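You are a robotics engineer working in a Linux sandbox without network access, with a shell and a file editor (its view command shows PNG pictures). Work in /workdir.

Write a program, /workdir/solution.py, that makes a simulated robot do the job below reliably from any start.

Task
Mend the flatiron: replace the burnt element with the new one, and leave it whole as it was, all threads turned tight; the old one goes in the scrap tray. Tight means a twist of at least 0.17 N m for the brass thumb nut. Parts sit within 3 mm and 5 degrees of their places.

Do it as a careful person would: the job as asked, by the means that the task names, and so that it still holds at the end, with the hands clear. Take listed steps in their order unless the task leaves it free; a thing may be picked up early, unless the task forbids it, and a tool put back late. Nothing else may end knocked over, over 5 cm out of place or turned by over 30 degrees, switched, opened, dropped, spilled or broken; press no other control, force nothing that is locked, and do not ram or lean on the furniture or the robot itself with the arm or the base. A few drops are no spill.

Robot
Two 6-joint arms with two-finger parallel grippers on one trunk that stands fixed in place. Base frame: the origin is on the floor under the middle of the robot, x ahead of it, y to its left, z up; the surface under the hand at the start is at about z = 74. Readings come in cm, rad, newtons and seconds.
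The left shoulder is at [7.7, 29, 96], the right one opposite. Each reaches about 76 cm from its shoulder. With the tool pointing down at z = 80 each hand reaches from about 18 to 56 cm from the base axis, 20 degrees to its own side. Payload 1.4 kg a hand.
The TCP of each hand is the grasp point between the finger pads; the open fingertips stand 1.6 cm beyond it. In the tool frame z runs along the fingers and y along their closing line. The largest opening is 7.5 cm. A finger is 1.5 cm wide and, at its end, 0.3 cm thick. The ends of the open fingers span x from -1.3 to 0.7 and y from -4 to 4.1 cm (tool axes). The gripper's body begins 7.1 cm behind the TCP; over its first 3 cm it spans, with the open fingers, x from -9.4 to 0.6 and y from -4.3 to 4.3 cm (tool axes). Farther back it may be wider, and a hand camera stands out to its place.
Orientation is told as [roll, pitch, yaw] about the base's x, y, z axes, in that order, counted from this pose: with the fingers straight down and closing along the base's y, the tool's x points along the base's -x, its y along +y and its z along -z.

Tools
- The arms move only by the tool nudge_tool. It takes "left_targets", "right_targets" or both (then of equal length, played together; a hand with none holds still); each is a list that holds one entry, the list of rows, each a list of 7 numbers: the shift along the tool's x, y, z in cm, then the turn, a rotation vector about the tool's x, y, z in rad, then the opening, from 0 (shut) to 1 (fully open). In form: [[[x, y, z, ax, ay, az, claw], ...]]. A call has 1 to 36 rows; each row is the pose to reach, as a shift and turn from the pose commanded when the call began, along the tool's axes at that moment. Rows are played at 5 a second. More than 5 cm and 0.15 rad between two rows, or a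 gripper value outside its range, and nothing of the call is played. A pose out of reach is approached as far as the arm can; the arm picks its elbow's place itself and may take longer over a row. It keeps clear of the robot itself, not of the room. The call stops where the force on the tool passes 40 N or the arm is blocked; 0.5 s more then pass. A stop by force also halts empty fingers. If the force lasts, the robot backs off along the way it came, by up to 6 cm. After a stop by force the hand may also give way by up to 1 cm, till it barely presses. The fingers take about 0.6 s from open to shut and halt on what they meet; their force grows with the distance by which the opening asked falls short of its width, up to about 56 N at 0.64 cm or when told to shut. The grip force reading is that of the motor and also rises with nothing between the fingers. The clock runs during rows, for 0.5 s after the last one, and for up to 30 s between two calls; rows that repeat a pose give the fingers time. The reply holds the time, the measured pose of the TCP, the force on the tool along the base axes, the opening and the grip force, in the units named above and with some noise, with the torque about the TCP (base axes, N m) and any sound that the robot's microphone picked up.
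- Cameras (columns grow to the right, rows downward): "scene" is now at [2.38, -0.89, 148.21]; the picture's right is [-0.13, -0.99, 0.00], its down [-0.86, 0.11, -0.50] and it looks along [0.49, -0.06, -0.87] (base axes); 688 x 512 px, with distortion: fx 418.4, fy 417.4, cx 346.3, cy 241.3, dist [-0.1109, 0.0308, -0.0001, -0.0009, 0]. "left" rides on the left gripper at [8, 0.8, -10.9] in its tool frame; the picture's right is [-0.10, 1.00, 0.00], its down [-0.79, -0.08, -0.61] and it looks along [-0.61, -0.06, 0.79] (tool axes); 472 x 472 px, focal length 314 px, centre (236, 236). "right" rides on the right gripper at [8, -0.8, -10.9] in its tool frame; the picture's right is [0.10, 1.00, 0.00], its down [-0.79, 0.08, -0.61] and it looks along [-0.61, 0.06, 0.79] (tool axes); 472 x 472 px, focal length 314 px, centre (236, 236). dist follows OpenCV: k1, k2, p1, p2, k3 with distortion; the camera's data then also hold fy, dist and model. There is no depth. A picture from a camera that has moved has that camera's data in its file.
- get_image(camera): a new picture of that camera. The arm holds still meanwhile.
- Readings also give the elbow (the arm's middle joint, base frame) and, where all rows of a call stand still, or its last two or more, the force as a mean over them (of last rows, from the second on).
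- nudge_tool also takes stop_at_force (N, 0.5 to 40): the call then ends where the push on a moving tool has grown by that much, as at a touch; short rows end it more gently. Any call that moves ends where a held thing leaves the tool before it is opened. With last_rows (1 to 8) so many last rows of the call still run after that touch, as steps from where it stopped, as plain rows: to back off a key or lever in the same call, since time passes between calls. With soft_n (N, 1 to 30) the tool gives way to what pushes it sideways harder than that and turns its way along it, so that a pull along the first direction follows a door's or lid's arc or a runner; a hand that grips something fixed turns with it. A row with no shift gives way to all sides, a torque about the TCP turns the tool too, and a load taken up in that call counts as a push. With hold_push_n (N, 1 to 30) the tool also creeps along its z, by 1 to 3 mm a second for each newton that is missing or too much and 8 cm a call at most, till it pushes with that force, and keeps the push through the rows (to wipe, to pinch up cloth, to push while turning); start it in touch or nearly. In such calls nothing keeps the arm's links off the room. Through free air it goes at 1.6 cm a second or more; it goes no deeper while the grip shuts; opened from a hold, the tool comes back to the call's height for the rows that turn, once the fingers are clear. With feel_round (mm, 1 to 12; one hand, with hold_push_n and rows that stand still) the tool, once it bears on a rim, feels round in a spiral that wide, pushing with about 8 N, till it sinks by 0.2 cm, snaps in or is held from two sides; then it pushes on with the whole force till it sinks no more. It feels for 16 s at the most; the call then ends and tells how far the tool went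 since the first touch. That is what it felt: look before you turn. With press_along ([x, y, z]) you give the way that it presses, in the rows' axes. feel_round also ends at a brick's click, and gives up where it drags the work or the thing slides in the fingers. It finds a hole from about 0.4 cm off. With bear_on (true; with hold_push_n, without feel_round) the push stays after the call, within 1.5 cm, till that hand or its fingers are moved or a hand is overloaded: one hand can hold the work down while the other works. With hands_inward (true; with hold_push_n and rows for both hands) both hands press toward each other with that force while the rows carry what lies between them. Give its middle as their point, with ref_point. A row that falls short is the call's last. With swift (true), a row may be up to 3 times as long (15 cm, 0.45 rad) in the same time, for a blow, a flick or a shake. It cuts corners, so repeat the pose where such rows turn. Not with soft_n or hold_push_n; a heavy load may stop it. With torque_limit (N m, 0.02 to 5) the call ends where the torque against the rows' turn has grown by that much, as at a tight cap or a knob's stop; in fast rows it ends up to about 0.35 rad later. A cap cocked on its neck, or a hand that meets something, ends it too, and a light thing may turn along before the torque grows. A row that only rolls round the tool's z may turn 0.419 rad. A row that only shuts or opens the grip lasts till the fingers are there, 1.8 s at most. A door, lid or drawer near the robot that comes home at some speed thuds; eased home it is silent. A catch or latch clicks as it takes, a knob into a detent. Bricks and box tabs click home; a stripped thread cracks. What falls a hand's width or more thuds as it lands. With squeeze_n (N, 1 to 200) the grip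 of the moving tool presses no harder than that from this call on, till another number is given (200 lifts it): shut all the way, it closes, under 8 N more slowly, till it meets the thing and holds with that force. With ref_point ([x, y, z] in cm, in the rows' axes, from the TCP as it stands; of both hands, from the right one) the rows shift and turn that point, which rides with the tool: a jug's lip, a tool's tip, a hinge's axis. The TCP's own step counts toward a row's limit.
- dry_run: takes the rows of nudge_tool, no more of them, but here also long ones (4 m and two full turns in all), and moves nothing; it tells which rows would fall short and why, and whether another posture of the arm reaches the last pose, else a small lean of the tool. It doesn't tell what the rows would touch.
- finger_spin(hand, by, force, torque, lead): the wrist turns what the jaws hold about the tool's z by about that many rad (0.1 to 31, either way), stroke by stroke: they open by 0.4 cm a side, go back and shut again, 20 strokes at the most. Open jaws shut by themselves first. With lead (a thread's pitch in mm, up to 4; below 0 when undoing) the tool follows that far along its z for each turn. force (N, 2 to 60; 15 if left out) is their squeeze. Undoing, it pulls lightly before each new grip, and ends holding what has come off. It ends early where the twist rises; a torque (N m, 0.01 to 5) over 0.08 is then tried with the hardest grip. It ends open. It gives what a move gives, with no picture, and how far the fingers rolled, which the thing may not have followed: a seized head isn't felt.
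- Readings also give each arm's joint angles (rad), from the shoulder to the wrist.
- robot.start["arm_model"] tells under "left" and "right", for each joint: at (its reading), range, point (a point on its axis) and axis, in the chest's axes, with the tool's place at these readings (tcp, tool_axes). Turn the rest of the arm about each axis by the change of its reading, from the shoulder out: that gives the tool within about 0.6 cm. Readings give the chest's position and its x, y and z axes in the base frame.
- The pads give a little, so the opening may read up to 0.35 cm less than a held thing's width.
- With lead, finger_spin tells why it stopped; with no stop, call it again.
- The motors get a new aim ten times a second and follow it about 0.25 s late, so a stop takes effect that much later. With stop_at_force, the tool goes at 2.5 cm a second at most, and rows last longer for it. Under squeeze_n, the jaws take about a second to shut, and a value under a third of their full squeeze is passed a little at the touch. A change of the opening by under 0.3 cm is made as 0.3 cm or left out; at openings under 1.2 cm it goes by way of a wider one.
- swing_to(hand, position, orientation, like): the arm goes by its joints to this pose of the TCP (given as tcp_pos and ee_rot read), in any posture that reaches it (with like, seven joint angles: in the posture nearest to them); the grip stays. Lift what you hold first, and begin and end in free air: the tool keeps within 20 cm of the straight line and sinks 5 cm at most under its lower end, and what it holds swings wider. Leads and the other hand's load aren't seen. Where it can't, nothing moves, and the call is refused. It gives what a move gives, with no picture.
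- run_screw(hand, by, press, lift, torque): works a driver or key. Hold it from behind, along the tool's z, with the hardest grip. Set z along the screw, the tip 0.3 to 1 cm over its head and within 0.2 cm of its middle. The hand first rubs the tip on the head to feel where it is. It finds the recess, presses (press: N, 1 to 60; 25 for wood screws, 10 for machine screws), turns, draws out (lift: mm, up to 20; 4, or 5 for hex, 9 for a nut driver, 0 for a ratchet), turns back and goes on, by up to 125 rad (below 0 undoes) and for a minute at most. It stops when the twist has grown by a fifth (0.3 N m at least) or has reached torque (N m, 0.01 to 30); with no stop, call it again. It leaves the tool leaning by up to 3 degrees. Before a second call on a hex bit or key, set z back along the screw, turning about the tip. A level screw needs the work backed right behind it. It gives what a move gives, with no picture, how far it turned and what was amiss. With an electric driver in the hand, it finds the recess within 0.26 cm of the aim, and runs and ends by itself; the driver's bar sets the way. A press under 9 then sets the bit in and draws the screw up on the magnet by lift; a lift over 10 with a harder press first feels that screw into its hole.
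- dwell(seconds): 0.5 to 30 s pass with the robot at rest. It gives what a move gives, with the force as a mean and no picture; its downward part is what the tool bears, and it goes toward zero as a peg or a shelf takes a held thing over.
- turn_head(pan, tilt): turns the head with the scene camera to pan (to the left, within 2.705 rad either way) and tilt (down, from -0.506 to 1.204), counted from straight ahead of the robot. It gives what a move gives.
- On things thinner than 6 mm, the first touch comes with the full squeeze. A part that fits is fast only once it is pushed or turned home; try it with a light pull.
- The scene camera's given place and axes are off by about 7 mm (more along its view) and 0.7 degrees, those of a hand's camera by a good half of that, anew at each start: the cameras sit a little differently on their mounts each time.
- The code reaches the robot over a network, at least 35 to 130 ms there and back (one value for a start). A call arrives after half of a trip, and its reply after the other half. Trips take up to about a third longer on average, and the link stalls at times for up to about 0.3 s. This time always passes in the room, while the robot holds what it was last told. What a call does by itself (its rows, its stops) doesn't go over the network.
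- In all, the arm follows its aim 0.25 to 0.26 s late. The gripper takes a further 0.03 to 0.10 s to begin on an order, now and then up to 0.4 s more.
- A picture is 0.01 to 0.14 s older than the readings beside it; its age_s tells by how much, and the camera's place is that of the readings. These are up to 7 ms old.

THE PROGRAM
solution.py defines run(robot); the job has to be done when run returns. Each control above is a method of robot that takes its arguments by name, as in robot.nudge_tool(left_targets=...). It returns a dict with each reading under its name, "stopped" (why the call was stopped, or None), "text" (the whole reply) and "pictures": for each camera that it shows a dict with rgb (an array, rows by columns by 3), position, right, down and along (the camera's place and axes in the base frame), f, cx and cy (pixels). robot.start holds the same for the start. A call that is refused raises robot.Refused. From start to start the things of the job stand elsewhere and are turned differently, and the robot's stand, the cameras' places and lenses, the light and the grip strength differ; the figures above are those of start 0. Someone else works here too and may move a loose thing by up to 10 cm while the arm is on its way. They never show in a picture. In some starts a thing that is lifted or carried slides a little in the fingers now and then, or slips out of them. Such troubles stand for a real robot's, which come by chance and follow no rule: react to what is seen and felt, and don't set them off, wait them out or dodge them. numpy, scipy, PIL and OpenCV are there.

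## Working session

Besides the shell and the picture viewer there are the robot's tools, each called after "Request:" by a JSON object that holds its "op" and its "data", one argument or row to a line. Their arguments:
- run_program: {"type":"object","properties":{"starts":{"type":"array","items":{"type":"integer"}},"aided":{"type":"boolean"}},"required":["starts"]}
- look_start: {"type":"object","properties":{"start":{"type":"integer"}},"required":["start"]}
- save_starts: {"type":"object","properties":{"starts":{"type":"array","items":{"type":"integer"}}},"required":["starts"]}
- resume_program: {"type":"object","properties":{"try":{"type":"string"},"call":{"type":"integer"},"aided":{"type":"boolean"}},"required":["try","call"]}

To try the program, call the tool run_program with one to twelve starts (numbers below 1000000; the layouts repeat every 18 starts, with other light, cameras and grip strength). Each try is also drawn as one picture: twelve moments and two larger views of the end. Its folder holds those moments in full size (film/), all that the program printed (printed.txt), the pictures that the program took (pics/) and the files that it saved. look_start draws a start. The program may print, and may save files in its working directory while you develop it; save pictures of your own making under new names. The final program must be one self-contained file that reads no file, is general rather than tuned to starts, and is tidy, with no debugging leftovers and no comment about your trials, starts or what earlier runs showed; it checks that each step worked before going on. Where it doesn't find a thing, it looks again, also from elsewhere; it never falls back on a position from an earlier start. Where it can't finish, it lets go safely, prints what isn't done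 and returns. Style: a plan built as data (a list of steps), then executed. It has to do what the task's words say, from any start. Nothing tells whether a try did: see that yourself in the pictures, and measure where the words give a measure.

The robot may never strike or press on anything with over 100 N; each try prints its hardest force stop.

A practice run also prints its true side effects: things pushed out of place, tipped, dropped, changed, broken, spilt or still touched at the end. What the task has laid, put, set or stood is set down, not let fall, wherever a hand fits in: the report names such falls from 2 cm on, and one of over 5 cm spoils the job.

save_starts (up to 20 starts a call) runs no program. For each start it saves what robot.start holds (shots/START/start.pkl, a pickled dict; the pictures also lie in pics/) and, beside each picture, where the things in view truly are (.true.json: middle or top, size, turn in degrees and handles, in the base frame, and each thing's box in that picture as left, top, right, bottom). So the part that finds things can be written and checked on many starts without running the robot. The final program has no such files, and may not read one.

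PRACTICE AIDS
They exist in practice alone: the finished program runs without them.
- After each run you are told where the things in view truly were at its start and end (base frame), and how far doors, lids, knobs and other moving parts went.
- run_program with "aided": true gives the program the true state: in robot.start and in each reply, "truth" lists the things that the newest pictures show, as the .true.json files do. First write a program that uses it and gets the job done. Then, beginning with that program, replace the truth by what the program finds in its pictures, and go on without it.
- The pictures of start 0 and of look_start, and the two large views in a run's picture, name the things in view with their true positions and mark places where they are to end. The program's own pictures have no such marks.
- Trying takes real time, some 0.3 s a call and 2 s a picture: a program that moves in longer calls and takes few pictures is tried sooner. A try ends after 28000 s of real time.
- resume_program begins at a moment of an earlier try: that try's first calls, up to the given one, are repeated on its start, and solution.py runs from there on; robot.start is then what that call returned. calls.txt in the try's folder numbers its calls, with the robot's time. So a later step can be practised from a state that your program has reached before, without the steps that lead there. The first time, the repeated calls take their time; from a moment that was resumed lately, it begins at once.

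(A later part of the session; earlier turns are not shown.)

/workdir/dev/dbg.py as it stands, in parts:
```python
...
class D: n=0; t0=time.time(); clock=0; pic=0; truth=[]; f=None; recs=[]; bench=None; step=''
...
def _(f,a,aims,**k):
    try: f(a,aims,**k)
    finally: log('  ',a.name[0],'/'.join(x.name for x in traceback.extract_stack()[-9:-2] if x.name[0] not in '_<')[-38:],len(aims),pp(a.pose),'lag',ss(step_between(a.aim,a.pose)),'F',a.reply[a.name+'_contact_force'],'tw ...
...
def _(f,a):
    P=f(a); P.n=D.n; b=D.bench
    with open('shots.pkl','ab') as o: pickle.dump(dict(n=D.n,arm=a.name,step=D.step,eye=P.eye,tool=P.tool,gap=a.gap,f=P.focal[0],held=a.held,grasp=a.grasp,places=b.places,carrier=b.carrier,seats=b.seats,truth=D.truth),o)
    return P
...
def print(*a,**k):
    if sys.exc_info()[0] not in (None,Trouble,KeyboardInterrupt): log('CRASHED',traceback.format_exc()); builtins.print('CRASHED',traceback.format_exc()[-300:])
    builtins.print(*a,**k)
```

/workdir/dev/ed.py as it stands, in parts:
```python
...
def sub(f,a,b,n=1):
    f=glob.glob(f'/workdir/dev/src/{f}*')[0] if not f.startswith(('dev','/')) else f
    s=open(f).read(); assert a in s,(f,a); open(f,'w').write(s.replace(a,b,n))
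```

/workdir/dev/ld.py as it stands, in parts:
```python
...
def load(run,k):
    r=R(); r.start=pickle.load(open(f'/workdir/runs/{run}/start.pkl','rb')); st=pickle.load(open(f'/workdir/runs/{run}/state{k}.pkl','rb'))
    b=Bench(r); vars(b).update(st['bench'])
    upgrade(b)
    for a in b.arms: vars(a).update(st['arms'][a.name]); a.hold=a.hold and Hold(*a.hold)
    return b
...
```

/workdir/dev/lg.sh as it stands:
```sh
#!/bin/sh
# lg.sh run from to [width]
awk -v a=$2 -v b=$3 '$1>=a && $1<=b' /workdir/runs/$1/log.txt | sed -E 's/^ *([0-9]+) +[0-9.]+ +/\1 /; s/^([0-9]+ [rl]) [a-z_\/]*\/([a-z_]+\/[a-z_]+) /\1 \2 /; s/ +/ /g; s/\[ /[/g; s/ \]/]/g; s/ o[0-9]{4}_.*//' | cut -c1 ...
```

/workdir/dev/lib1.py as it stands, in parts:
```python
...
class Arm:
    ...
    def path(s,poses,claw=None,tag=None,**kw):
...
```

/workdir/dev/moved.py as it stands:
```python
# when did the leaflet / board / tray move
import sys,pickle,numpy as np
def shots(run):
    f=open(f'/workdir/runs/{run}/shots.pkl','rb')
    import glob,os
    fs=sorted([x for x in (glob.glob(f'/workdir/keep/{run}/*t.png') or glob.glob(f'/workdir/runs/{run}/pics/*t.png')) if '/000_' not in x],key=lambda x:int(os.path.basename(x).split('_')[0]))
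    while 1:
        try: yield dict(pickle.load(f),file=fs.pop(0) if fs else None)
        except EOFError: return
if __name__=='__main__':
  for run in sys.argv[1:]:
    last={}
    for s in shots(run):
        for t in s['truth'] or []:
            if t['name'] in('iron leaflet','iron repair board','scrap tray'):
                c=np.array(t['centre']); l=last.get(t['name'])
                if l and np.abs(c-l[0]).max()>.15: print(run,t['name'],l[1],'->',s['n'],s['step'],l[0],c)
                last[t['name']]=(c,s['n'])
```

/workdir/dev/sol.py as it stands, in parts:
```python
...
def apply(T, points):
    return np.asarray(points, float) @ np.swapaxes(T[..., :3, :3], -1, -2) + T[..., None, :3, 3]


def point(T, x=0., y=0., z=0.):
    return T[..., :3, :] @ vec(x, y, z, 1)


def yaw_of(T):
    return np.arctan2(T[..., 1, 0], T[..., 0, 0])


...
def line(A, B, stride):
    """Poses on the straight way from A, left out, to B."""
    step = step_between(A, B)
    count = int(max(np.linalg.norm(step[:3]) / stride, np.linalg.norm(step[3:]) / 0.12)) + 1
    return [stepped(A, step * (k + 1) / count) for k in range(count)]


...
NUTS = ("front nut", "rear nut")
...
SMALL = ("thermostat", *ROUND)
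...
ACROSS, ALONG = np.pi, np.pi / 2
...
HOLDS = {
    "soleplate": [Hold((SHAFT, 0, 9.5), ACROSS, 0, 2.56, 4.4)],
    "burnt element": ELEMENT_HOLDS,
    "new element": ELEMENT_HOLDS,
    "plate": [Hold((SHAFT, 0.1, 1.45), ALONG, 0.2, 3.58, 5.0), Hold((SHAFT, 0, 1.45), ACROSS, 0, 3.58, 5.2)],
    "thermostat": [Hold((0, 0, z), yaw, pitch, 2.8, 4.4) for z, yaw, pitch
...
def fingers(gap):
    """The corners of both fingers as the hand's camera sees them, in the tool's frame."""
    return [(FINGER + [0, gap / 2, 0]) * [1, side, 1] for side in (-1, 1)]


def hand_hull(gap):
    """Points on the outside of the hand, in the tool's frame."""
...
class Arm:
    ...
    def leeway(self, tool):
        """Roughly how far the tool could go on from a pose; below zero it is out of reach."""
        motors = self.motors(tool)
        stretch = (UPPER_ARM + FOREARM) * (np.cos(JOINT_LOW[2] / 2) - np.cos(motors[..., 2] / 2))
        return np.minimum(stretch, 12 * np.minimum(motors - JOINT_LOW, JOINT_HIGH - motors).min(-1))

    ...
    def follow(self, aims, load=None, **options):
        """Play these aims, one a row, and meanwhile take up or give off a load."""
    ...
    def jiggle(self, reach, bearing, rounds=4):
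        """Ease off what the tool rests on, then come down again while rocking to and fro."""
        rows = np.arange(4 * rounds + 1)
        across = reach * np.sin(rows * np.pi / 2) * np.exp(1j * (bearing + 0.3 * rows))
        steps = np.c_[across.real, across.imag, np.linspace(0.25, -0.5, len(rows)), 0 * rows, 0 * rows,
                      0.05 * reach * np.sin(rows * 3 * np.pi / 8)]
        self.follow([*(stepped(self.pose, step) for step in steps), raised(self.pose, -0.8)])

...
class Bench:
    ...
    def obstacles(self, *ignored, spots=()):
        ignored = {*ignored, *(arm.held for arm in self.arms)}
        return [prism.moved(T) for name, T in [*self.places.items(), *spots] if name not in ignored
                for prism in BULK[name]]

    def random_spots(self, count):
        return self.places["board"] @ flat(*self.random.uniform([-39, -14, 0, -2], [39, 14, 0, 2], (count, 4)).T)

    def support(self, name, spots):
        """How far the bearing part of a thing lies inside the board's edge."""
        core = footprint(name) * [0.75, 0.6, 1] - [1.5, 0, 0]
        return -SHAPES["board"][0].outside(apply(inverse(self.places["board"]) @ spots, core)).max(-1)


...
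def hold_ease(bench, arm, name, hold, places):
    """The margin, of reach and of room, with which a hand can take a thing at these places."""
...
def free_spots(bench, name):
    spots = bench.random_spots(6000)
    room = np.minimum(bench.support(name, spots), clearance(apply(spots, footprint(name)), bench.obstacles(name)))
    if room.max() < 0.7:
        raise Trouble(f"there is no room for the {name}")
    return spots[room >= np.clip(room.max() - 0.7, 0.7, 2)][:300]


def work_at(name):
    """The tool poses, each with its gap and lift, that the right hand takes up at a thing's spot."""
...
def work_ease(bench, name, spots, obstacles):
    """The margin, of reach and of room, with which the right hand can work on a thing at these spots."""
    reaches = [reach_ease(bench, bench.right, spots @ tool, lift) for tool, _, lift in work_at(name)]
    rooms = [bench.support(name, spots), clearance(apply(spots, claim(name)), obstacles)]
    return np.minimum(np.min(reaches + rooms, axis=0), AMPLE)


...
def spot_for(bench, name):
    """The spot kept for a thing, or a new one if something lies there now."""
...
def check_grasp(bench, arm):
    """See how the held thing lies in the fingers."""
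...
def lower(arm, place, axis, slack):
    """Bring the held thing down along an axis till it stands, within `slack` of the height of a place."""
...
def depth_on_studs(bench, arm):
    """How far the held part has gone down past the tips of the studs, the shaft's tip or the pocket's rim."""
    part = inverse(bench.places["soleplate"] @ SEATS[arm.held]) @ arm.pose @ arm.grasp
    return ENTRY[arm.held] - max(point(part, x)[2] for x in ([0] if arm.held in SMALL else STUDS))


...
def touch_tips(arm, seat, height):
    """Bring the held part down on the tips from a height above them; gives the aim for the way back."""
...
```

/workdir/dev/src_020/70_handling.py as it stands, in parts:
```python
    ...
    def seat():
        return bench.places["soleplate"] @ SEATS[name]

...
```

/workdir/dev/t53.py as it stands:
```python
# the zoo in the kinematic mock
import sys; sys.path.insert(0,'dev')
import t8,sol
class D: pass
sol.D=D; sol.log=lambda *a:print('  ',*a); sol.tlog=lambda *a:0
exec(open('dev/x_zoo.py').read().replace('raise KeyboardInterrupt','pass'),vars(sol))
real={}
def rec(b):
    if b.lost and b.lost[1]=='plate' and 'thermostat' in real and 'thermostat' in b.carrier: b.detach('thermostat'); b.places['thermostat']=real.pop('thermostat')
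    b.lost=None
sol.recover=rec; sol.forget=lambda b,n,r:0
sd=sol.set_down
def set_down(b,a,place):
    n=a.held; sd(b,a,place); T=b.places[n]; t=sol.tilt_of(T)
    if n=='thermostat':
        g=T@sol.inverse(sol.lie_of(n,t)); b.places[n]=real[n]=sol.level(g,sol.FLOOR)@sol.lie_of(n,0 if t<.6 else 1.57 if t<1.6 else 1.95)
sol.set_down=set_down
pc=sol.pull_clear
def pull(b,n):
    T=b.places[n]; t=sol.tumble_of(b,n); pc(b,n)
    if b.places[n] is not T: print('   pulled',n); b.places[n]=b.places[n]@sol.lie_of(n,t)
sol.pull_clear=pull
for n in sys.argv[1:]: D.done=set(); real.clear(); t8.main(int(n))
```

```bash
cd /workdir; for x in "025_start110 1534 1542" "025_start110 1658 1668" "021_start56 676 686" "020_start48 860 868"; do set -- $x; echo == $x; sh dev/lg.sh $1 $2 $3 150 | grep -v "T soleplate\|glide/steer\|T brass.*74.9" | head -22; done
```

```text
== 025_start110 1534 1542
1537 r touch_tips/steer 5 [30.30 -26.14 88.98 y163.5 t[-0.7 -1.3]] lag [0.06 0.01 0.24][-0.2 -0.1 -0.3] F [-0.3, 0.7, 4.0] tw 0.02 g 2.33 43.8
1537 DEPTH front nut 0.45 [-0.58 0.16 0.95 y-0.1 t[0.1 -0.3]]
1537 T brass thumb nut [30.3, -26.0, 87.7] -63.0 1 [86.9, 88.5]
1538 r thread_on/feel_tip 2 [30.07 -26.15 90.37 y163.5 t[-1.2 -1.3]] lag [-0.17 -0.02 -0.26][-0.1 0.3 -0.3] F [-0.9, 0.4, -1.2] tw 0.0 g 2.33 43.6
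1539 GRASP front nut d [0.04 -0.02 0.4][-0. 0.1 -0.] nom [0. -0. -0.12][-0.3 0.2 -0.1] share [0.6 0.51 0.61 0.75 0.59 0.57 0.43 0.45 0.52 0.32 0.63 0.
1539 T brass thumb nut [30.1, -26.0, 89.0] -63.0 1 [88.2, 89.9]
1539 FELT
1542 r touch_tips/steer 4 [30.09 -26.64 88.95 y163.8 t[-0.6 -1.3]] lag [0.09 0.18 0.49][0. -0.3 0.3] F [0.8, 0.3, 5.0] tw 0.03 g 2.33 43.8
== 025_start110 1658 1668
1661 r touch_tips/steer 4 [33.71 -17.59 88.61 y163.8 t[5.2 -2.1]] lag [0.1 -0.06 0.74][-0.1 -0.5 0.] F [0.3, -0.2, 3.7] tw -0.01 g 2.33 43.8
1662 GRASP rear nut d [0. 0.03 0.][0. 0.2 -0.] nom [0.89 0. -0.91][0. 6. 0.2] share [0.56 0.46 0.48 0.62 0.49 0.61 0.41 0.59 0.36 0.63 0.6 0.32 0.4 0.
1662 T brass thumb nut [33.6, -17.4, 87.3] -94.0 6 [86.4, 88.3]
1662 T brass thumb nut [30.2, -26.6, 86.5] 75.0 0 [85.7, 87.3]
1662 DEPTH rear nut 0.12 [-0.14 0.10 1.28 y0.0 t[0.3 -0.6]]
1662 T brass thumb nut [33.6, -17.4, 87.3] -94.0 6 [86.4, 88.3]
1662 T brass thumb nut [30.2, -26.6, 86.5] 75.0 0 [85.7, 87.3]
1663 r dab/jiggle 10 [33.68 -17.49 88.59 y163.9 t[5.3 -1.8]] lag [0. 0.06 0.78][0.1 0.1 0.2] F [1.8, -0.3, 8.8] tw 0.02 g 2.33 44.1
1664 GRASP rear nut d [-0.52 -0.01 0.5][-0. -5.6 0.] nom [0.37 -0.01 -0.41][-0. 0.4 0.2] share [0.62 0.49 0.61 0.59 0.49 0.6 0.42 0.49 0.49 0.59 0.76 
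1664 T brass thumb nut [33.5, -17.3, 87.3] -93.0 6 [86.4, 88.3]
1664 T brass thumb nut [30.2, -26.6, 86.5] 75.0 0 [85.7, 87.3]
1664 DEPTH rear nut 0.57 [-0.23 0.60 0.83 y0.2 t[0.6 -6.2]]
1664 T brass thumb nut [33.5, -17.3, 87.3] -93.0 6 [86.4, 88.3]
1664 T brass thumb nut [30.2, -26.6, 86.5] 75.0 0 [85.7, 87.3]
1665 r grip/set_fingers 1 [33.68 -17.46 88.56 y164.0 t[5.3 -1.8]] lag [0.01 0.09 0.75][0.2 0. 0.3] F [-0.3, 0.3, 3.9] tw 0.02 g 2.38 12.5
1666 r stroke/turn_wrist 3 [33.50 -17.30 88.70 y108.0 t[0.4 -0.5]] lag [0.66 0.14 -0.05][-0.1 -1.5 0.4] F [-0.1, 0.7, -0.3] tw -0.01 g 2.38 12.6
1667 r wind_back/set_fingers 1 [33.12 -17.36 88.70 y108.0 t[-0.5 -0.3]] lag [0.29 0.08 -0.06][0.1 -0.6 0.4] F [1.2, 1.1, 0.2] tw 0.0 g 3.77 0.2
1668 r wind_back/turn_wrist 10 [32.58 -17.65 88.68 y-58.4 t[-1.9 -0.5]] lag [-0.25 -0.21 -0.08][-0.1 0.8 -0.8] F [0.3, 0.2, 0.3] tw -0.04 g 3.77 0.1
== 021_start56 676 686
676 r take/lift 1 [35.53 -46.57 77.28 y154.6 t[-0.3 0.2]] lag [-0.04 0.06 -0.23][0.1 0. -0.] F [0.8, -0.3, -0.1] tw 0.05 g 2.32 43.8
679 GRASP rear nut d [0.12 -0.03 0.01][0. 0.1 0.] nom [0.08 -0.03 -0.08][-0. -0.1 -0.2] share [0.75] [35.60 -46.62 78.16 y-115.3 t[-0.2 -0.]]
679 T brass thumb nut [36.1, -46.2, 78.6] -41.0 0 [77.8, 79.4]
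680 r travel/swing 15 [28.60 -20.05 92.50 y-147.9 t[0.2 -0.2]] lag [-0.14 -0.05 -0.23][-0. 0.3 -0.2] F [-0.5, 0.1, 0.1] tw 0.03 g 2.32 43.4
681 GRASP rear nut d [-0.25 0.03 0.4][-0. 0.2 -0.] nom [-0.17 -0. 0.32][-0.1 0.2 -0.2] share [0.63 0.52 0.65 0.76 0.53 0.73 0.35 0.32 0.36 0.76 0.5 0.
681 T brass thumb nut [28.7, -19.7, 90.9] 17.0 0 [90.0, 91.7]
681 SEE soleplate True [31.75 -24.89 75.04 y-57.4 t[-0.5 0.1]] d [-0.15 0.04 -0.07][0.1 -0. -0.] score [0.69 0.63 0.56] share [0.87 0.43 0.81 0.87 0.8
684 r dab/steer 4 [28.38 -20.14 88.48 y-147.5 t[0.8 0.2]] lag [-0. 0.11 0.15][0.4 -0.1 -0.3] F [0.6, 0.3, 0.1] tw -0.06 g 2.32 43.8
685 GRASP rear nut d [0.01 0. -0.][-0. 0.3 -0.] nom [-0.16 -0. 0.32][-0.1 0.4 -0.2] share [0.87] [28.63 -20.00 86.07 y-57.4 t[-0.4 -0.]]
685 T brass thumb nut [28.5, -19.8, 86.9] 17.0 0 [86.1, 87.7]
685 DEPTH rear nut 0.93 [-0.04 0.08 0.47 y0.0 t[0.1 -0.]]
685 T brass thumb nut [28.5, -19.8, 86.9] 17.0 0 [86.1, 87.7]
686 r grip/set_fingers 1 [28.39 -20.16 88.48 y-147.6 t[0.8 0.1]] lag [0.01 0.09 0.15][0.3 -0.2 -0.4] F [-0.6, -0.1, 0.9] tw -0.02 g 2.4 12.5
== 020_start48 860 868
863 r dab/steer 4 [29.34 -38.88 89.11 y180.0 t[-10.8 -0.7]] lag [0.18 -0.09 0.85][-0.3 -0.3 0.2] F [2.6, -1.1, 7.1] tw 0.02 g 2.34 50.1
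864 GRASP front nut d [-0.39 0.02 0.27][0. -5.8 0.] nom [-0.63 0.06 0.][-0.2 -17.3 0.2] share [0.41 0.35 0.41 0.48 0.58 0.36 0.41 0.47 0.41 0.5 0.45 0
864 T brass thumb nut [29.9, -38.0, 87.9] 107.0 31 [86.4, 89.4]
864 DEPTH front nut 0.34 [-0.05 0.13 1.06 y0.3 t[-0.1 -6.4]]
864 T brass thumb nut [29.9, -38.0, 87.9] 107.0 31 [86.4, 89.4]
865 r dab/jiggle 10 [29.27 -38.98 89.11 y-180.0 t[-10.3 -0.9]] lag [0.05 -0.03 0.84][-0.1 -0.4 0.1] F [1.4, -0.3, 6.9] tw 0.01 g 2.34 50.1
866 GRASP front nut d [0.01 -0.02 -0.24][-0. -5.8 -0.] nom [-0.63 0.04 -0.24][-0.3 -23.1 0.2] share [0.48 0.66 0.56 0.44 0.5 0.43 0.48 0.5 0.56 0.55 0
866 T brass thumb nut [29.9, -38.0, 87.9] 107.0 32 [86.4, 89.4]
866 DEPTH front nut 0.09 [-0.01 0.14 1.31 y0.5 t[-0.1 -12.5]]
866 T brass thumb nut [29.9, -38.0, 87.9] 107.0 32 [86.4, 89.4]
867 r thread_on/dab 2 [29.09 -38.87 89.74 y-180.0 t[-11.5 -0.4]] lag [-0.08 -0.08 -0.18][0.2 0.1 0.1] F [-0.3, 0.3, -1.1] tw 0.0 g 2.34 50.1
868 GRASP front nut d [0. -0. -0.][-0. -0.1 -0.] nom [-0.63 0.04 -0.24][-0.3 -23.1 0.2] share [0.84] [29.21 -38.83 87.69 y-90.0 t[-11.5 0.1]]
868 T brass thumb nut [29.7, -38.0, 88.5] 107.0 31 [87.0, 90.0]
```

```bash
cd /workdir; cat dev/ed.py; grep -n "work_at\|claim(" dev/*.py | head -20; python - <<'E'
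import sys; sys.path.insert(0,'dev')
from ed import sub
sub('50','''def work_at(name):''','''def work_at(bench, name):''')
sub('50','''    return [(hold.tool, hold.opening, 5.)] + prying * (name == "plate")


@functools.cache
def claim(name):
    """Points on a thing at its spot and on the hand that works there."""
    points = [apply(tool, hand_hull(gap)) for tool, gap, _ in work_at(name)]''','''    return [(hold.tool, hold.opening, 5.)] + prying * (name == "plate" and "burnt element" in bench.carrier)


def claim(bench, name):
    """Points on a thing at its spot and on the hand that works there."""
    points = [apply(tool, hand_hull(gap)) for tool, gap, _ in work_at(bench, name)]''')
sub('50','for tool, _, lift in work_at(name)]','for tool, _, lift in work_at(bench, name)]')
sub('50','apply(spots, claim(name))','apply(spots, claim(bench, name))')
sub('50','''    spots = bench.random_spots(12000)
    spots = spots[np.minimum(bench.right.leeway(spots @ work_at(name)[0][0]), bench.support(name, spots)) > 0][:1500]''','''    spots, tool = bench.random_spots(12000), work_at(bench, name)[0][0]
    spots = spots[np.minimum(bench.right.leeway(spots @ tool), bench.support(name, spots)) > 0][:1500]''')
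sub('50','claim(other))','claim(bench, other))')
sub('25','in ((1.6, ALONG, 0.2), (1.6, ACROSS, 0),','in ((1.7, ALONG, 0.2), (1.6, ACROSS, 0),')
sub('25','''NARROW = ("handle", *SMALL)
''','''NARROW = ("handle", *SMALL)
FELT = ("thermostat", *NUTS)
''')
sub('60','''def check_grasp(bench, arm):
    """See how the held thing lies in the fingers."""''','''def check_grasp(bench, arm, felt=False):
    """See how the held thing lies in the fingers; its depth there stays as it is if that has been `felt`."""''')
sub('60','itertools.product((0, -0.4, 0.4), (0, 0.4, 0.8), turns)','itertools.product((0, -0.4, 0.4), [0] if felt else [0, 0.4, 0.8], turns)')
sub('70','''    arm.follow(line(arm.aim, hover, 1.))
    check_grasp(bench, arm)


def dab''','''    arm.follow(line(arm.aim, hover, 1.))
    check_grasp(bench, arm, felt=True)


def dab''')
sub('70','''    hover = touch_tips(arm, seat, 0.4)
    check_grasp(bench, arm)
    landing = arm.pose @ arm.grasp
    if depth_on_studs(bench, arm) < 0.45:
        arm.jiggle(0.3, bench.random.uniform(0, np.pi), 2)
        check_grasp(bench, arm)
    if depth_on_studs(bench, arm) > 0.45:
        return arm.pose @ arm.grasp, True
    arm.follow(line(arm.aim, hover, 1.))
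    check_grasp(bench, arm)''','''    hover, felt = touch_tips(arm, seat, 0.4), arm.held in FELT
    check_grasp(bench, arm, felt)
    landing, enough = arm.pose @ arm.grasp, 0.27 if arm.held == "thermostat" else 0.45
    if depth_on_studs(bench, arm) < enough:
        arm.jiggle(0.3, bench.random.uniform(0, np.pi), 2)
        check_grasp(bench, arm, felt)
    if depth_on_studs(bench, arm) > enough:
        return arm.pose @ arm.grasp, True
    arm.follow(line(arm.aim, hover, 1.))
    check_grasp(bench, arm, felt)''')
sub('70','''        if name in ("thermostat", *NUTS):''','''        if name in FELT:''')
sub('80','lower(arm, seat, seat[:3, 2], 0.35)','lower(arm, seat, seat[:3, 2], 0.6 if name == "thermostat" else 0.35)')
E
grep -n "check_grasp" dev/dbg.py dev/mock*.py | cut -c1-200; sed -n '/check_grasp/,+3p' dev/dbg.py | cut -c1-120
```

```text
import glob
def sub(f,a,b,n=1):
    f=glob.glob(f'/workdir/dev/src/{f}*')[0] if not f.startswith(('dev','/')) else f
    s=open(f).read(); assert a in s,(f,a); open(f,'w').write(s.replace(a,b,n))
dev/sol.py:920:def work_at(name):
dev/sol.py:931:def claim(name):
dev/sol.py:933:    points = [apply(tool, hand_hull(gap)) for tool, gap, _ in work_at(name)]
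dev/sol.py:941:    reaches = [reach_ease(bench, bench.right, spots @ tool, lift) for tool, _, lift in work_at(name)]
dev/sol.py:942:    rooms = [bench.support(name, spots), clearance(apply(spots, claim(name)), obstacles)]
dev/sol.py:948:    spots = spots[np.minimum(bench.right.leeway(spots @ work_at(name)[0][0]), bench.support(name, spots)) > 0][:1500]
dev/sol.py:960:        ease = np.minimum(ease, clearance(apply(inverse(options) @ spot, claim(other)), BULK[name]))
dev/sol24.py:883:def work_at(name):
dev/sol24.py:894:def claim(name):
dev/sol24.py:896:    points = [apply(tool, hand_hull(gap)) for tool, gap, _ in work_at(name)]
dev/sol24.py:904:    reaches = [reach_ease(bench, bench.right, spots @ tool, lift) for tool, _, lift in work_at(name)]
dev/sol24.py:905:    rooms = [bench.support(name, spots), clearance(apply(spots, claim(name)), obstacles)]
dev/sol24.py:911:    spots = spots[np.minimum(bench.right.leeway(spots @ work_at(name)[0][0]), bench.support(name, spots)) > 0][:1500]
dev/sol24.py:923:        ease = np.minimum(ease, clearance(apply(inverse(options) @ spot, claim(other)), BULK[name]))
dev/sol27.py:897:def work_at(name):
dev/sol27.py:908:def claim(name):
dev/sol27.py:910:    points = [apply(tool, hand_hull(gap)) for tool, gap, _ in work_at(name)]
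dev/sol27.py:918:    reaches = [reach_ease(bench, bench.right, spots @ tool, lift) for tool, _, lift in work_at(name)]
dev/sol27.py:919:    rooms = [bench.support(name, spots), clearance(apply(spots, claim(name)), obstacles)]
dev/sol27.py:925:    spots = spots[np.minimum(bench.right.leeway(spots @ work_at(name)[0][0]), bench.support(name, spots)) > 0][:1500]
dev/dbg.py:59:@wrapf(None,'check_grasp')
@wrapf(None,'check_grasp')
def _(f,b,a):
    D.recs=[]; old=a.grasp; P=f(b,a)
    log('GRASP',a.held,'d',ss(step_between(old,a.grasp)),'nom',ss(step_between(inverse(a.hold.tool),a.grasp)),'share',npgrep: dev/mock*.py: No such file or directory
```

```bash
cd /workdir; python - <<'E'
import sys; sys.path.insert(0,'dev')
from ed import sub
sub('70','0.27 if arm.held','0.32 if arm.held')
sub('80','0.6 if name == "thermostat"','0.55 if name == "thermostat"')
sub('dev/dbg.py','''def _(f,b,a):
    D.recs=[]; old=a.grasp; P=f(b,a)''','''def _(f,b,a,*x,**k):
    D.recs=[]; old=a.grasp; P=f(b,a,*x,**k)''')
E
cat dev/mock.sh; cat dev/build.sh; ls dev | tr '\n' ' '; grep -n "check_grasp" dev/t*.py | head
```

```text
#!/bin/sh
cd /workdir; sh dev/build.sh; export OMP_NUM_THREADS=1; python dev/t8.py 0 1 2 3 4 5 6 7 8 > /tmp/m1 2>&1 & python dev/t8.py 9 10 11 12 13 14 15 16 17 > /tmp/m2 2>&1; wait; cat /tmp/m1 /tmp/m2 | sed 's/\(fron\|rear\):r[-0-9./]* *//g' | cut -c1-200
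#!/bin/sh
cd /workdir; cat dev/src/[0-9]*.py > dev/sol.py
ab.sh aimerr.py around.py ba2.py ba3.py build.sh c1.py c29.py cal3_004_start0.pkl cal3_004_start2.pkl cal_004_start0.pkl cal_004_start2.pkl dabs.py dbg.py dense.py depths.py dims.py dims2.py e1.py e10.py e11.py e12.py e13.py e2.py e3.py e4.py e5.py e6.py e7.py e8.py e9.py ed.py fingers.pkl fingers.py fingers2.py fitk.py kp.py lay.py ld.py lg.sh lib0.py lib1.py lint.py lows.py m_016_start18.pkl m_016_start19.pkl m_016_start21.pkl m_016_start29.pkl m_016_start31.pkl m_016_start33.pkl mk.py mkold.sh mock.sh mont.py moved.py obs_004_start0.pkl obs_004_start2.pkl ortho.py ov.py rel.py rf.py sfm.py sfm_004_start0.pkl sfm_004_start2.pkl short.sh slips.py sol.py sol24.py sol27.py src src_019 src_020 src_021 src_022 src_023 src_024 src_025 src_026 src_027 src_029 src_030 src_033 t1.py t2.py t20.py t21.py t22.py t23.py t24.py t25.py t26.py t27.py t28.py t29.py t3.py t30.py t31.py t32.py t33.py t34.py t35.py t36.py t37.py t38.py t39.py t4.py t40.py t41.py t42.py t43.py t44.py t45.py t46.py t47.py t5.py t50.py t51.py t52.py t53.py t6.py t60.py t7.py t8.py taps.py tight.py truth_table.py vis.py x_016_start18.pkl x_016_start19.pkl x_016_start21.pkl x_016_start29.pkl x_016_start31.pkl x_016_start33.pkl x_146d.py x_151d.py x_89d.py x_blind.py x_case.py x_cramp.py x_perch.py x_thermo.py x_tumble.py x_zoo.py dev/t26.py:12:sol.recognise_nut=sol.recognise=lambda *a,**k:True; sol.check_grasp=lambda b,a:a.photograph()
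dev/t31.py:12:sol.recognise_nut=sol.recognise=lambda *a,**k:True; sol.check_grasp=lambda b,a:a.photograph()
dev/t37.py:11:    sol.check_grasp=cg
dev/t43.py:1:# replay check_grasp chains: python t43.py name variant...
dev/t8.py:30:    sol.recognise_fallen=sol.recognise=lambda *a,**k:True; sol.sits=lambda *a:True; sol.check_grasp=lambda b,a:a.photograph(); sol.fit=lambda s,g,*a:(g,1,1)
```

```bash
cd /workdir; for s in 200 203 206; do echo == $s; grep -n "TROUBLE" runs/033_start$s/log.txt | cut -c1-130; done; sh dev/lg.sh 033_start203 468 528 150 | grep -v "^[0-9]* [rl] glide\| T " | head -40
```

```text
== 200
462: 374  566.5 TROUBLE the right hand doesn't get to its place
556: 429  662.2 TROUBLE the front nut isn't as it was put
580: 442  702.1 TROUBLE the left hand has no free way
1291: 944 1396.3 TROUBLE the thermostat isn't as it was put
1335: 975 1446.8 TROUBLE the thermostat doesn't come to rest in its place
== 203
625: 468  720.4 TROUBLE the right arm was stopped: stopped in row 3 (right hand): the held thing left the tool; the commanded pose
710: 526  815.5 TROUBLE the right hand has no free way
816: 589  905.4 TROUBLE the right arm was stopped: stopped in row 1 (right hand): the held thing left the tool; the commanded pose
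1322: 931 1331.9 TROUBLE the right hand has no free way
1930:1256 1660.2 TROUBLE the thermostat doesn't go on
== 206
682: 494  737.8 TROUBLE the right arm was stopped: stopped in row 2 (right hand): the held thing left the tool; the commanded pose
720: 516  785.2 TROUBLE the left arm was stopped: stopped in row 1 (left hand): the held thing left the tool; the commanded pose i
988: 703 1033.5 TROUBLE the left hand doesn't get to its place
1212: 856 1270.7 TROUBLE no hand can move the plate
1782:1147 1563.6 TROUBLE the thermostat doesn't go on
468 TEXT ['stopped in row 3 (right hand): the held thing left the tool; the commanded pose is now the measured one']
468 TROUBLE the right arm was stopped: stopped in row 3 (right hand): the held thing left the tool; the commanded pose is now the measured one
468 RECOVER
469 r recover/free_hand 2 [37.34 -24.83 85.56 y-120.8 t[0.3 -0.1]] lag [0.02 -0.03 0.03][-0.1 0. -0.] F [-0.3, -0.4, -0.4] tw 0.02 g 0.0 4.5
470 r free_hand/set_fingers 1 [37.34 -24.79 85.52 y-120.8 t[0.3 0.]] lag [0.02 0.01 -0.01][0. 0. -0.1] F [1.0, 0.2, 0.2] tw 0.01 g 1.3 0.2
471 r withdraw/travel 3 [37.17 -24.81 90.62 y-120.7 t[-0.2 -0.]] lag [-0.15 -0.01 -0.33][-0.1 0.5 0.] F [0.1, -0.4, -0.5] tw -0.03 g 1.3 0.1
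472 r travel/swing 14 [26.94 -41.84 99.95 y152.0 t[8.2 -4.3]] lag [-0.06 0.16 -0.05][0.3 0.3 0.6] F [-0.4, -0.3, -0.9] tw 0.02 g 1.3 0.0
475 r travel/swing 7 [37.62 -24.78 92.21 y121.6 t[-9.6 2.5]] lag [-0.16 -0.29 -0.03][-0.2 -0. 0.1] F [-1.8, 0.5, -1.7] tw 0.01 g 1.3 0.0
476 r views/snapshot 1 [37.63 -24.78 92.23 y121.8 t[-9.6 2.6]] lag [-0.16 -0.28 -0.01][-0.1 -0.1 0.2] F [-0.9, 0.9, -0.9] tw 0.0 g 1.3 0.1
478 r travel/swing 6 [37.62 -29.35 92.19 y134.0 t[11. 22.9]] lag [0.07 0.11 -0.15][-0.6 0.3 -0.1] F [0.9, 0.0, 0.8] tw 0.01 g 1.3 0.1
479 r views/snapshot 1 [37.62 -29.36 92.18 y134.0 t[11. 22.9]] lag [0.07 0.1 -0.16][-0.6 0.4 -0.1] F [1.1, -0.2, -0.4] tw -0.06 g 1.3 0.2
480 SEE soleplate True [36.77 -25.73 74.99 y-121.0 t[0.2 0.1]] d [0.01 0.01 0.04][0.1 0.4 -0.1] score [0.72 0.59 0.55] share [0.82 0.26 0.82 0.82 0.52
480 SITS cover False [-0.16 0.07 0.17][-1.2 0.8 0.8] 0.51 0.96
481 r travel/swing 6 [35.18 -25.92 93.44 y156.1 t[7.1 7.8]] lag [0.08 -0.09 -0.15][0.2 -0.2 -0.6] F [-0.1, -0.3, -1.2] tw -0.01 g 1.3 0.0
482 r views/snapshot 1 [35.18 -25.90 93.43 y156.1 t[7.1 7.9]] lag [0.08 -0.07 -0.16][0.2 -0.2 -0.6] F [0.5, 0.3, 0.4] tw 0.01 g 1.3 0.0
484 r travel/swing 6 [39.02 -19.41 93.14 y132.6 t[-1.3 -10.3]] lag [0. -0.39 0.08][0.2 -0.2 -0.1] F [-1.1, -0.9, 0.4] tw 0.01 g 1.3 0.1
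485 r views/snapshot 1 [39.04 -19.38 93.15 y132.6 t[-1.2 -10.2]] lag [0.02 -0.37 0.09][0.2 -0.2 -0.1] F [-0.4, 0.2, -0.6] tw 0.03 g 1.3 0.1
486 FALLEN cover True (8,) [36.74 -25.6 78.02] tilt 0 vote 0.84 other 0.47 n72 97s
486 TAKE right cover 3.1 0 -1.9
487 r travel/swing 16 [37.34 -24.74 90.99 y-120.7 t[-0.1 -0.1]] lag [0.06 0.02 -0.01][-0.3 -0.1 -0.2] F [-1.2, -0.1, -1.0] tw -0.05 g 6.16 0.1
488 r look_down_on/travel 3 [37.19 -24.81 85.82 y-120.8 t[0.4 0.1]] lag [-0.08 -0.06 0.3][-0.1 -0.6 -0.3] F [1.1, 0.8, 0.8] tw 0.03 g 6.16 0.2
489 r glance/snapshot 1 [37.18 -24.82 85.78 y-120.8 t[0.4 0.1]] lag [-0.1 -0.06 0.26][-0.1 -0.6 -0.2] F [0.4, -0.6, 0.6] tw 0.0 g 6.16 0.0
490 SEE cover True [36.61 -25.75 75.69 y-120.6 t[0.2 -0.1]] d [-0.13 -0.16 -0.03][-0.1 -0. -0.1] score [0.51 0.47 0.46] share [0.76 0.75 0.75 0.75 0.7
495 r grip/set_fingers 1 [37.07 -24.98 80.86 y-120.8 t[-0.3 0.2]] lag [0.04 -0.01 0.24][-0. -0.1 0.1] F [1.0, -0.1, 0.9] tw 0.0 g 4.49 41.7
496 r take/lift 1 [36.96 -25.02 80.89 y-120.8 t[-0.5 0.1]] lag [-0.11 -0.05 -0.28][-0.1 0.2 0.1] F [-1.6, -0.7, -2.6] tw 0.05 g 4.49 41.4
502 GRASP cover d [0.04 0.01 0.07][0.2 0.3 -0.] nom [-0.06 -0.01 -0.06][0.3 0.3 -0.2] share [0.77 0.64 0.72 0.78 0.64 0.72 0.78 0.63 0.48 0.77 0.51 0.
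503 r set_down/travel 2 [36.99 -25.06 94.47 y-121.0 t[-0.2 0.1]] lag [-0.15 0.02 -0.39][-0. 0.4 0.] F [0.2, 0.4, -2.1] tw 0.0 g 4.49 41.1
504 r travel/swing 16 [45.93 -1.82 87.66 y-48.7 t[-0.1 0.4]] lag [0.24 -0.22 0.58][0.3 -0.4 -0.5] F [-1.4, -1.2, -2.3] tw -0.01 g 4.49 41.9
505 r set_down/travel 2 [45.87 -1.78 83.71 y-48.7 t[0.1 0.4]] lag [0.18 -0.18 0.56][0.4 -0.6 -0.4] F [-0.5, -0.2, -1.7] tw 0.04 g 4.49 41.8
506 GRASP cover d [-0.01 -0.03 0.01][0.4 0.1 0.1] nom [-0.07 -0.04 -0.05][0.8 0.4 -0.1] share [0.8] [46.54 -2.40 78.49 y-48.4 t[-0.9 -0.6]]
507 r lower/steer 3 [45.61 -1.62 82.05 y-48.3 t[-0.7 -0.2]] lag [0.09 -0.18 0.5][0.4 -0.7 -0.4] F [0.8, 0.5, -1.1] tw -0.04 g 4.49 41.7
508 r lower/steer 3 [45.69 -1.51 80.47 y-48.1 t[-0.9 -0.4]] lag [0.07 -0.09 0.53][0.2 -0.6 -0.3] F [0.3, 0.4, -1.8] tw -0.01 g 4.49 41.6
509 r lower/steer 2 [45.65 -1.52 80.16 y-48.0 t[-1.1 -0.5]] lag [0.02 -0.01 0.92][-0.1 -0.4 -0.1] F [-1.3, -0.3, 2.1] tw -0.02 g 4.49 41.6
510 r lower/steer 2 [45.70 -1.55 80.12 y-48.2 t[-0.6 -0.2]] lag [0. 0.05 1.58][-0.1 -0.7 -0.1] F [-0.5, 1.0, 3.1] tw 0.02 g 4.49 41.8
510 LOWER cover [-0.03 0.04 -0.03 y0.0 t[-0.2 -0.2]]
511 r set_down/let_go 1 [45.67 -1.57 80.14 y-48.2 t[-0.6 -0.2]] lag [-0.03 -0.02 0.02][0. 0. -0.] F [0.9, 1.8, 1.6] tw 0.0 g 4.49 42.1
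512 r let_go/set_fingers 1 [45.67 -1.57 80.12 y-48.1 t[-0.6 -0.3]] lag [-0.02 -0.02 -0.][-0. 0. 0.1] F [0.4, 0.1, 0.3] tw 0.0 g 6.19 0.0
514 STEP 12 zoo cover 1563
514 ZOO lean cover soleplate
514 TAKE right cover 3.1 -0.24 0.5
```

```bash
cd /workdir; sed -i 's/sol.check_grasp=lambda b,a:a.photograph()/sol.check_grasp=lambda b,a,*x,**k:a.photograph()/' dev/t8.py dev/t53.py; sh dev/build.sh; cat dev/ld.py | head -40; ls runs/033_start209/*.pkl
```

```text
# load a saved state into a Bench (offline)
import sys,pickle; sys.path.insert(0,'/workdir/dev')
import sol; from sol import *
np.set_printoptions(precision=2,suppress=True,linewidth=200)
class R:
    class Refused(Exception): pass
def upgrade(b):
    if 'thermostat' not in b.seats: b.attach('thermostat','plate')
    return b
def load(run,k):
    r=R(); r.start=pickle.load(open(f'/workdir/runs/{run}/start.pkl','rb')); st=pickle.load(open(f'/workdir/runs/{run}/state{k}.pkl','rb'))
    b=Bench(r); vars(b).update(st['bench'])
    upgrade(b)
    for a in b.arms: vars(a).update(st['arms'][a.name]); a.hold=a.hold and Hold(*a.hold)
    return b
import glob,json
from moved import shots
def pic(run,s):
    f=[s['file']]
    d=dict(rgb=cv2.imread(f[0])[...,::-1],f=s['f'],cx=236,cy=236,position=[0,0,0],right=[1,0,0],down=[0,1,0],along=[0,0,1])
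    class A: mount=inverse(s['tool'])@s['eye']; gap=s['gap']; pose=s['tool']
    P=Arm.develop(A,d); P.raw=d['rgb']; return P
def crop(P,items,size=400,pad=1.25,gamma=.7,label='',dots=True):
    pts=[]
    for shape,T in items:
        p=apply(T,contour(shape,point(inverse(T)@P.eye))[0]); pts.append(P.project(p[P.shows(p)]))
    a=np.vstack(pts); c=(a.min(0)+a.max(0))/2; s=size/((a.max(0)-a.min(0)).max()*pad)
    M=np.array([[-s,0,size/2+s*c[0]],[0,-s,size/2+s*c[1]]]); im=cv2.warpAffine((255*(P.raw/255)**gamma).astype(np.uint8)[...,::-1].copy(),M,(size,size),flags=cv2.INTER_CUBIC)
    for q,col in zip(pts if dots else [],[(0,255,0),(255,0,255),(255,255,0)]):
        for u in q@M[:,:2].T+M[:,2]: cv2.circle(im,tuple((u*16).astype(int)),22,col,-1,cv2.LINE_AA,4)
    cv2.putText(im,str(label),(3,14),0,.5,(0,255,255)); return im
def sheet(ims,cols,f='/workdir/view/m.png'):
    ims=ims+[ims[0]*0]*(-len(ims)%cols); cv2.imwrite(f,np.vstack([np.hstack(ims[i:i+cols]) for i in range(0,len(ims),cols)]))
def bench_of(s):
    b=Bench.__new__(Bench); b.places,b.carrier,b.seats=dict(s['places']),dict(s['carrier']),dict(s['seats']); return upgrade(b)
runs/033_start209/shots.pkl
runs/033_start209/start.pkl
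runs/033_start209/state0.pkl
runs/033_start209/state1.pkl
runs/033_start209/state10.pkl
runs/033_start209/state11.pkl
runs/033_start209/state12.pkl
runs/033_start209/state13.pkl
runs/033_start209/state14.pkl
runs/033_start209/state15.pkl
runs/033_start209/state16.pkl
runs/033_start209/state17.pkl
runs/033_start209/state18.pkl
runs/033_start209/state19.pkl
runs/033_start209/state2.pkl
runs/033_start209/state3.pkl
runs/033_start209/state31.pkl
runs/033_start209/state4.pkl
runs/033_start209/state5.pkl
runs/033_start209/state6.pkl
runs/033_start209/state7.pkl
runs/033_start209/state8.pkl
runs/033_start209/state9.pkl
runs/033_start209/stateR1.pkl
runs/033_start209/stateR10.pkl
runs/033_start209/stateR11.pkl
runs/033_start209/stateR12.pkl
runs/033_start209/stateR2.pkl
runs/033_start209/stateR3.pkl
runs/033_start209/stateR4.pkl
runs/033_start209/stateR5.pkl
runs/033_start209/stateR6.pkl
runs/033_start209/stateR7.pkl
runs/033_start209/stateR8.pkl
runs/033_start209/stateR9.pkl
```

```bash
cd /workdir; time sh dev/mock.sh
```

```text
0 926 652 arr 5s 1 2.1 [291, 752, 921, 164] iron [ 26.9 -30.6] -126 sole:r3.1/-0.12 burn:r0.0/0.58 burn:l1.6/0.0 sole:r3.1/-0.12
1 908 634 arr 5s 1 2.2 [300, 863, 905, 122] iron [ 33.1 -37.8] -138 sole:r3.1/0.0 burn:l1.6/0.0 sole:r3.1/0.0
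2 897 636 arr 5s 1 2.3 [292, 757, 926, 161] iron [ 26.2 -21. ] -99 sole:r3.1/-0.12 burn:l0.0/-0.01999999999999999 sole:r3.1/-0.12
3 904 632 arr 18s 10 2.1 [259, 865, 1051, 147] iron [ 36.2 -30.1] -131 sole:r3.1/-0.12 burn:l3.1/-0.62 sole:r3.1/-0.12
4 910 632 arr 4s 1 2.5 [300, 821, 1046, 206] iron [ 28.3 -35.4] -108 sole:r0.0/0.12 burn:l1.6/-0.12 sole:r0.0/0.12
5 933 653 arr 29s 16 1.7 [176, 891, 1090, 111] iron [ 37.1 -25.7] -121 sole:r3.1/0.0 burn:r3.1/-0.01999999999999999 burn:l1.6/-0.48 sole:r3.1/0.0
6 902 631 arr 5s 1 2.1 [300, 922, 971, 144] iron [ 34.  -31.4] -121 sole:r3.1/0.0 burn:l0.0/-0.26 sole:r3.1/0.0
7 920 650 arr 29s 16 1.6 [146, 907, 1078, 158] iron [ 37.4 -26.3] -120 sole:r3.1/-0.24 new :r3.1/0.33999999999999997 burn:l1.6/-0.36 sole:r3.1/-0.24
8 943 653 arr 26s 16 1.9 [37, 771, 1001, 230] iron [ 28.4 -12.8] -110 sole:l0.0/-0.36 burn:r1.6/0.0 burn:l0.0/-0.01999999999999999 sole:l0.0/-0.36
9 898 631 arr 6s 2 2.3 [293, 773, 862, 155] iron [ 29.4 -18.7] -118 sole:r3.1/0.0 burn:r0.0/-0.26 sole:r3.1/0.0
10 906 629 arr 5s 1 2.5 [300, 684, 786, 154] iron [ 27.5 -22.1] -127 sole:r3.1/0.0 burn:r0.0/-0.13999999999999999 sole:r3.1/0.0
11 921 652 arr 4s 1 2.5 [300, 766, 823, 111] iron [ 27.2 -29. ] -119 sole:r3.1/0.0 burn:r1.6/0.12 burn:l0.0/-0.01999999999999999 sole:r3.1/0.0
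12 905 632 arr 5s 1 2.1 [286, 833, 1047, 135] iron [ 31.1 -21. ] -78 sole:r3.1/-0.12 burn:l3.1/-0.01999999999999999 sole:r3.1/-0.12
13 919 651 arr 5s 1 2.5 [287, 820, 934, 130] iron [ 26.8 -25.5] -111 sole:r3.1/0.0 burn:r0.0/-0.01999999999999999 burn:l1.6/0.0 sole:r3.1/0.0
14 936 656 arr 27s 16 1.4 [158, 564, 772, 91] iron [ 26. -23.] -118 sole:r3.1/-0.24 burn:r3.1/-0.5 burn:r0.0/-0.74 sole:r3.1/-0.24
15 907 633 arr 8s 3 2.3 [268, 839, 1052, 204] iron [ 30.  -29.8] -101 sole:r3.1/-0.36 burn:l-1.6/-0.48 sole:r3.1/-0.36
16 907 630 arr 5s 1 2.5 [288, 870, 908, 153] iron [ 30.8 -32. ] -116 sole:r3.1/0.0 burn:r-1.6/-0.48 sole:r3.1/0.0
17 953 673 arr 29s 16 0.9 [59, 855, 1131, 112] iron [ 39.9 -28.1] -121 sole:r3.1/-0.12 new :r1.6/-0.36 burn:r0.0/-0.01999999999999999 burn:l1.6/-0.48 sole:r3.1/-0.36
real	3m3.755s
user	5m27.367s
sys	0m2.702s
```

```bash
cd /workdir; cat > /tmp/t.py <<'E'
import sys; sys.path.insert(0,'/workdir/dev')
from ld import *
b=load('033_start209',19)
for k,v in b.places.items(): print(k,point(v),np.degrees(yaw_of(v)).round())
try:
    s=spot_for(b,'plate'); print(point(s),np.degrees(yaw_of(s)),work_ease(b,'plate',s,b.obstacles('plate')))
except Trouble as t: print(t)
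print('direct',hold_ease(b,b.right,'plate',HOLDS['plate'][0],b.places['plate']))
try: print(len(free_spots(b,'plate')))
except Trouble as t: print(t)
E
python /tmp/t.py
```

```text
robot [0. 0. 0.] 0.0
board [ 36.23 -18.07  74.9 ] -86.0
soleplate [ 26.62 -18.33  75.05] -109.0
tray [41.95 11.87 74.89] -85.0
sticks [ 48.77 -47.64  74.9 ] -85.0
front nut [ 36.98 -46.21  74.97] -98.0
rear nut [ 28.22 -47.31  75.07] -83.0
handle [27.62  7.34 74.84] -83.0
knob [ 27.5  -55.59  75.1 ] 180.0
cover [ 44.3  -16.06  74.95] -82.0
plate [30.21 -5.02 76.19] 18.0
burnt element [ 33.21 -33.07  75.03] -144.0
thermostat [ 39.24 -56.16  75.  ] -58.0
[ 32.76 -33.39  74.9 ] -143.3300240826963 -2.4305850740402093
direct -0.5746656482307877
there is no room for the plate
```

```bash
cd /workdir; sh dev/build.sh; python dev/lint.py; cp dev/sol.py solution.py; cp -r dev/src dev/src_034; wc solution.py; head -20 solution.py
```

```text
unused local contour eye
unused local hides eye
unused attr left
undefined set() lines 1927
 1927 11021 90790 solution.py
"""Mend the flatiron: strip it, swap the burnt element for the new one and build it up again.

Lengths are in cm, angles in rad. A pose is a 4 x 4 matrix; a step between two poses is a shift
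and a rotation vector. The frame of every part of the iron has x toward the tip and its origin
in the part's underside.
"""
import collections
import functools
import itertools

import cv2
import numpy as np
from scipy.optimize import least_squares
from scipy.spatial.transform import Rotation


class Trouble(Exception):
    """A step did not work."""
```

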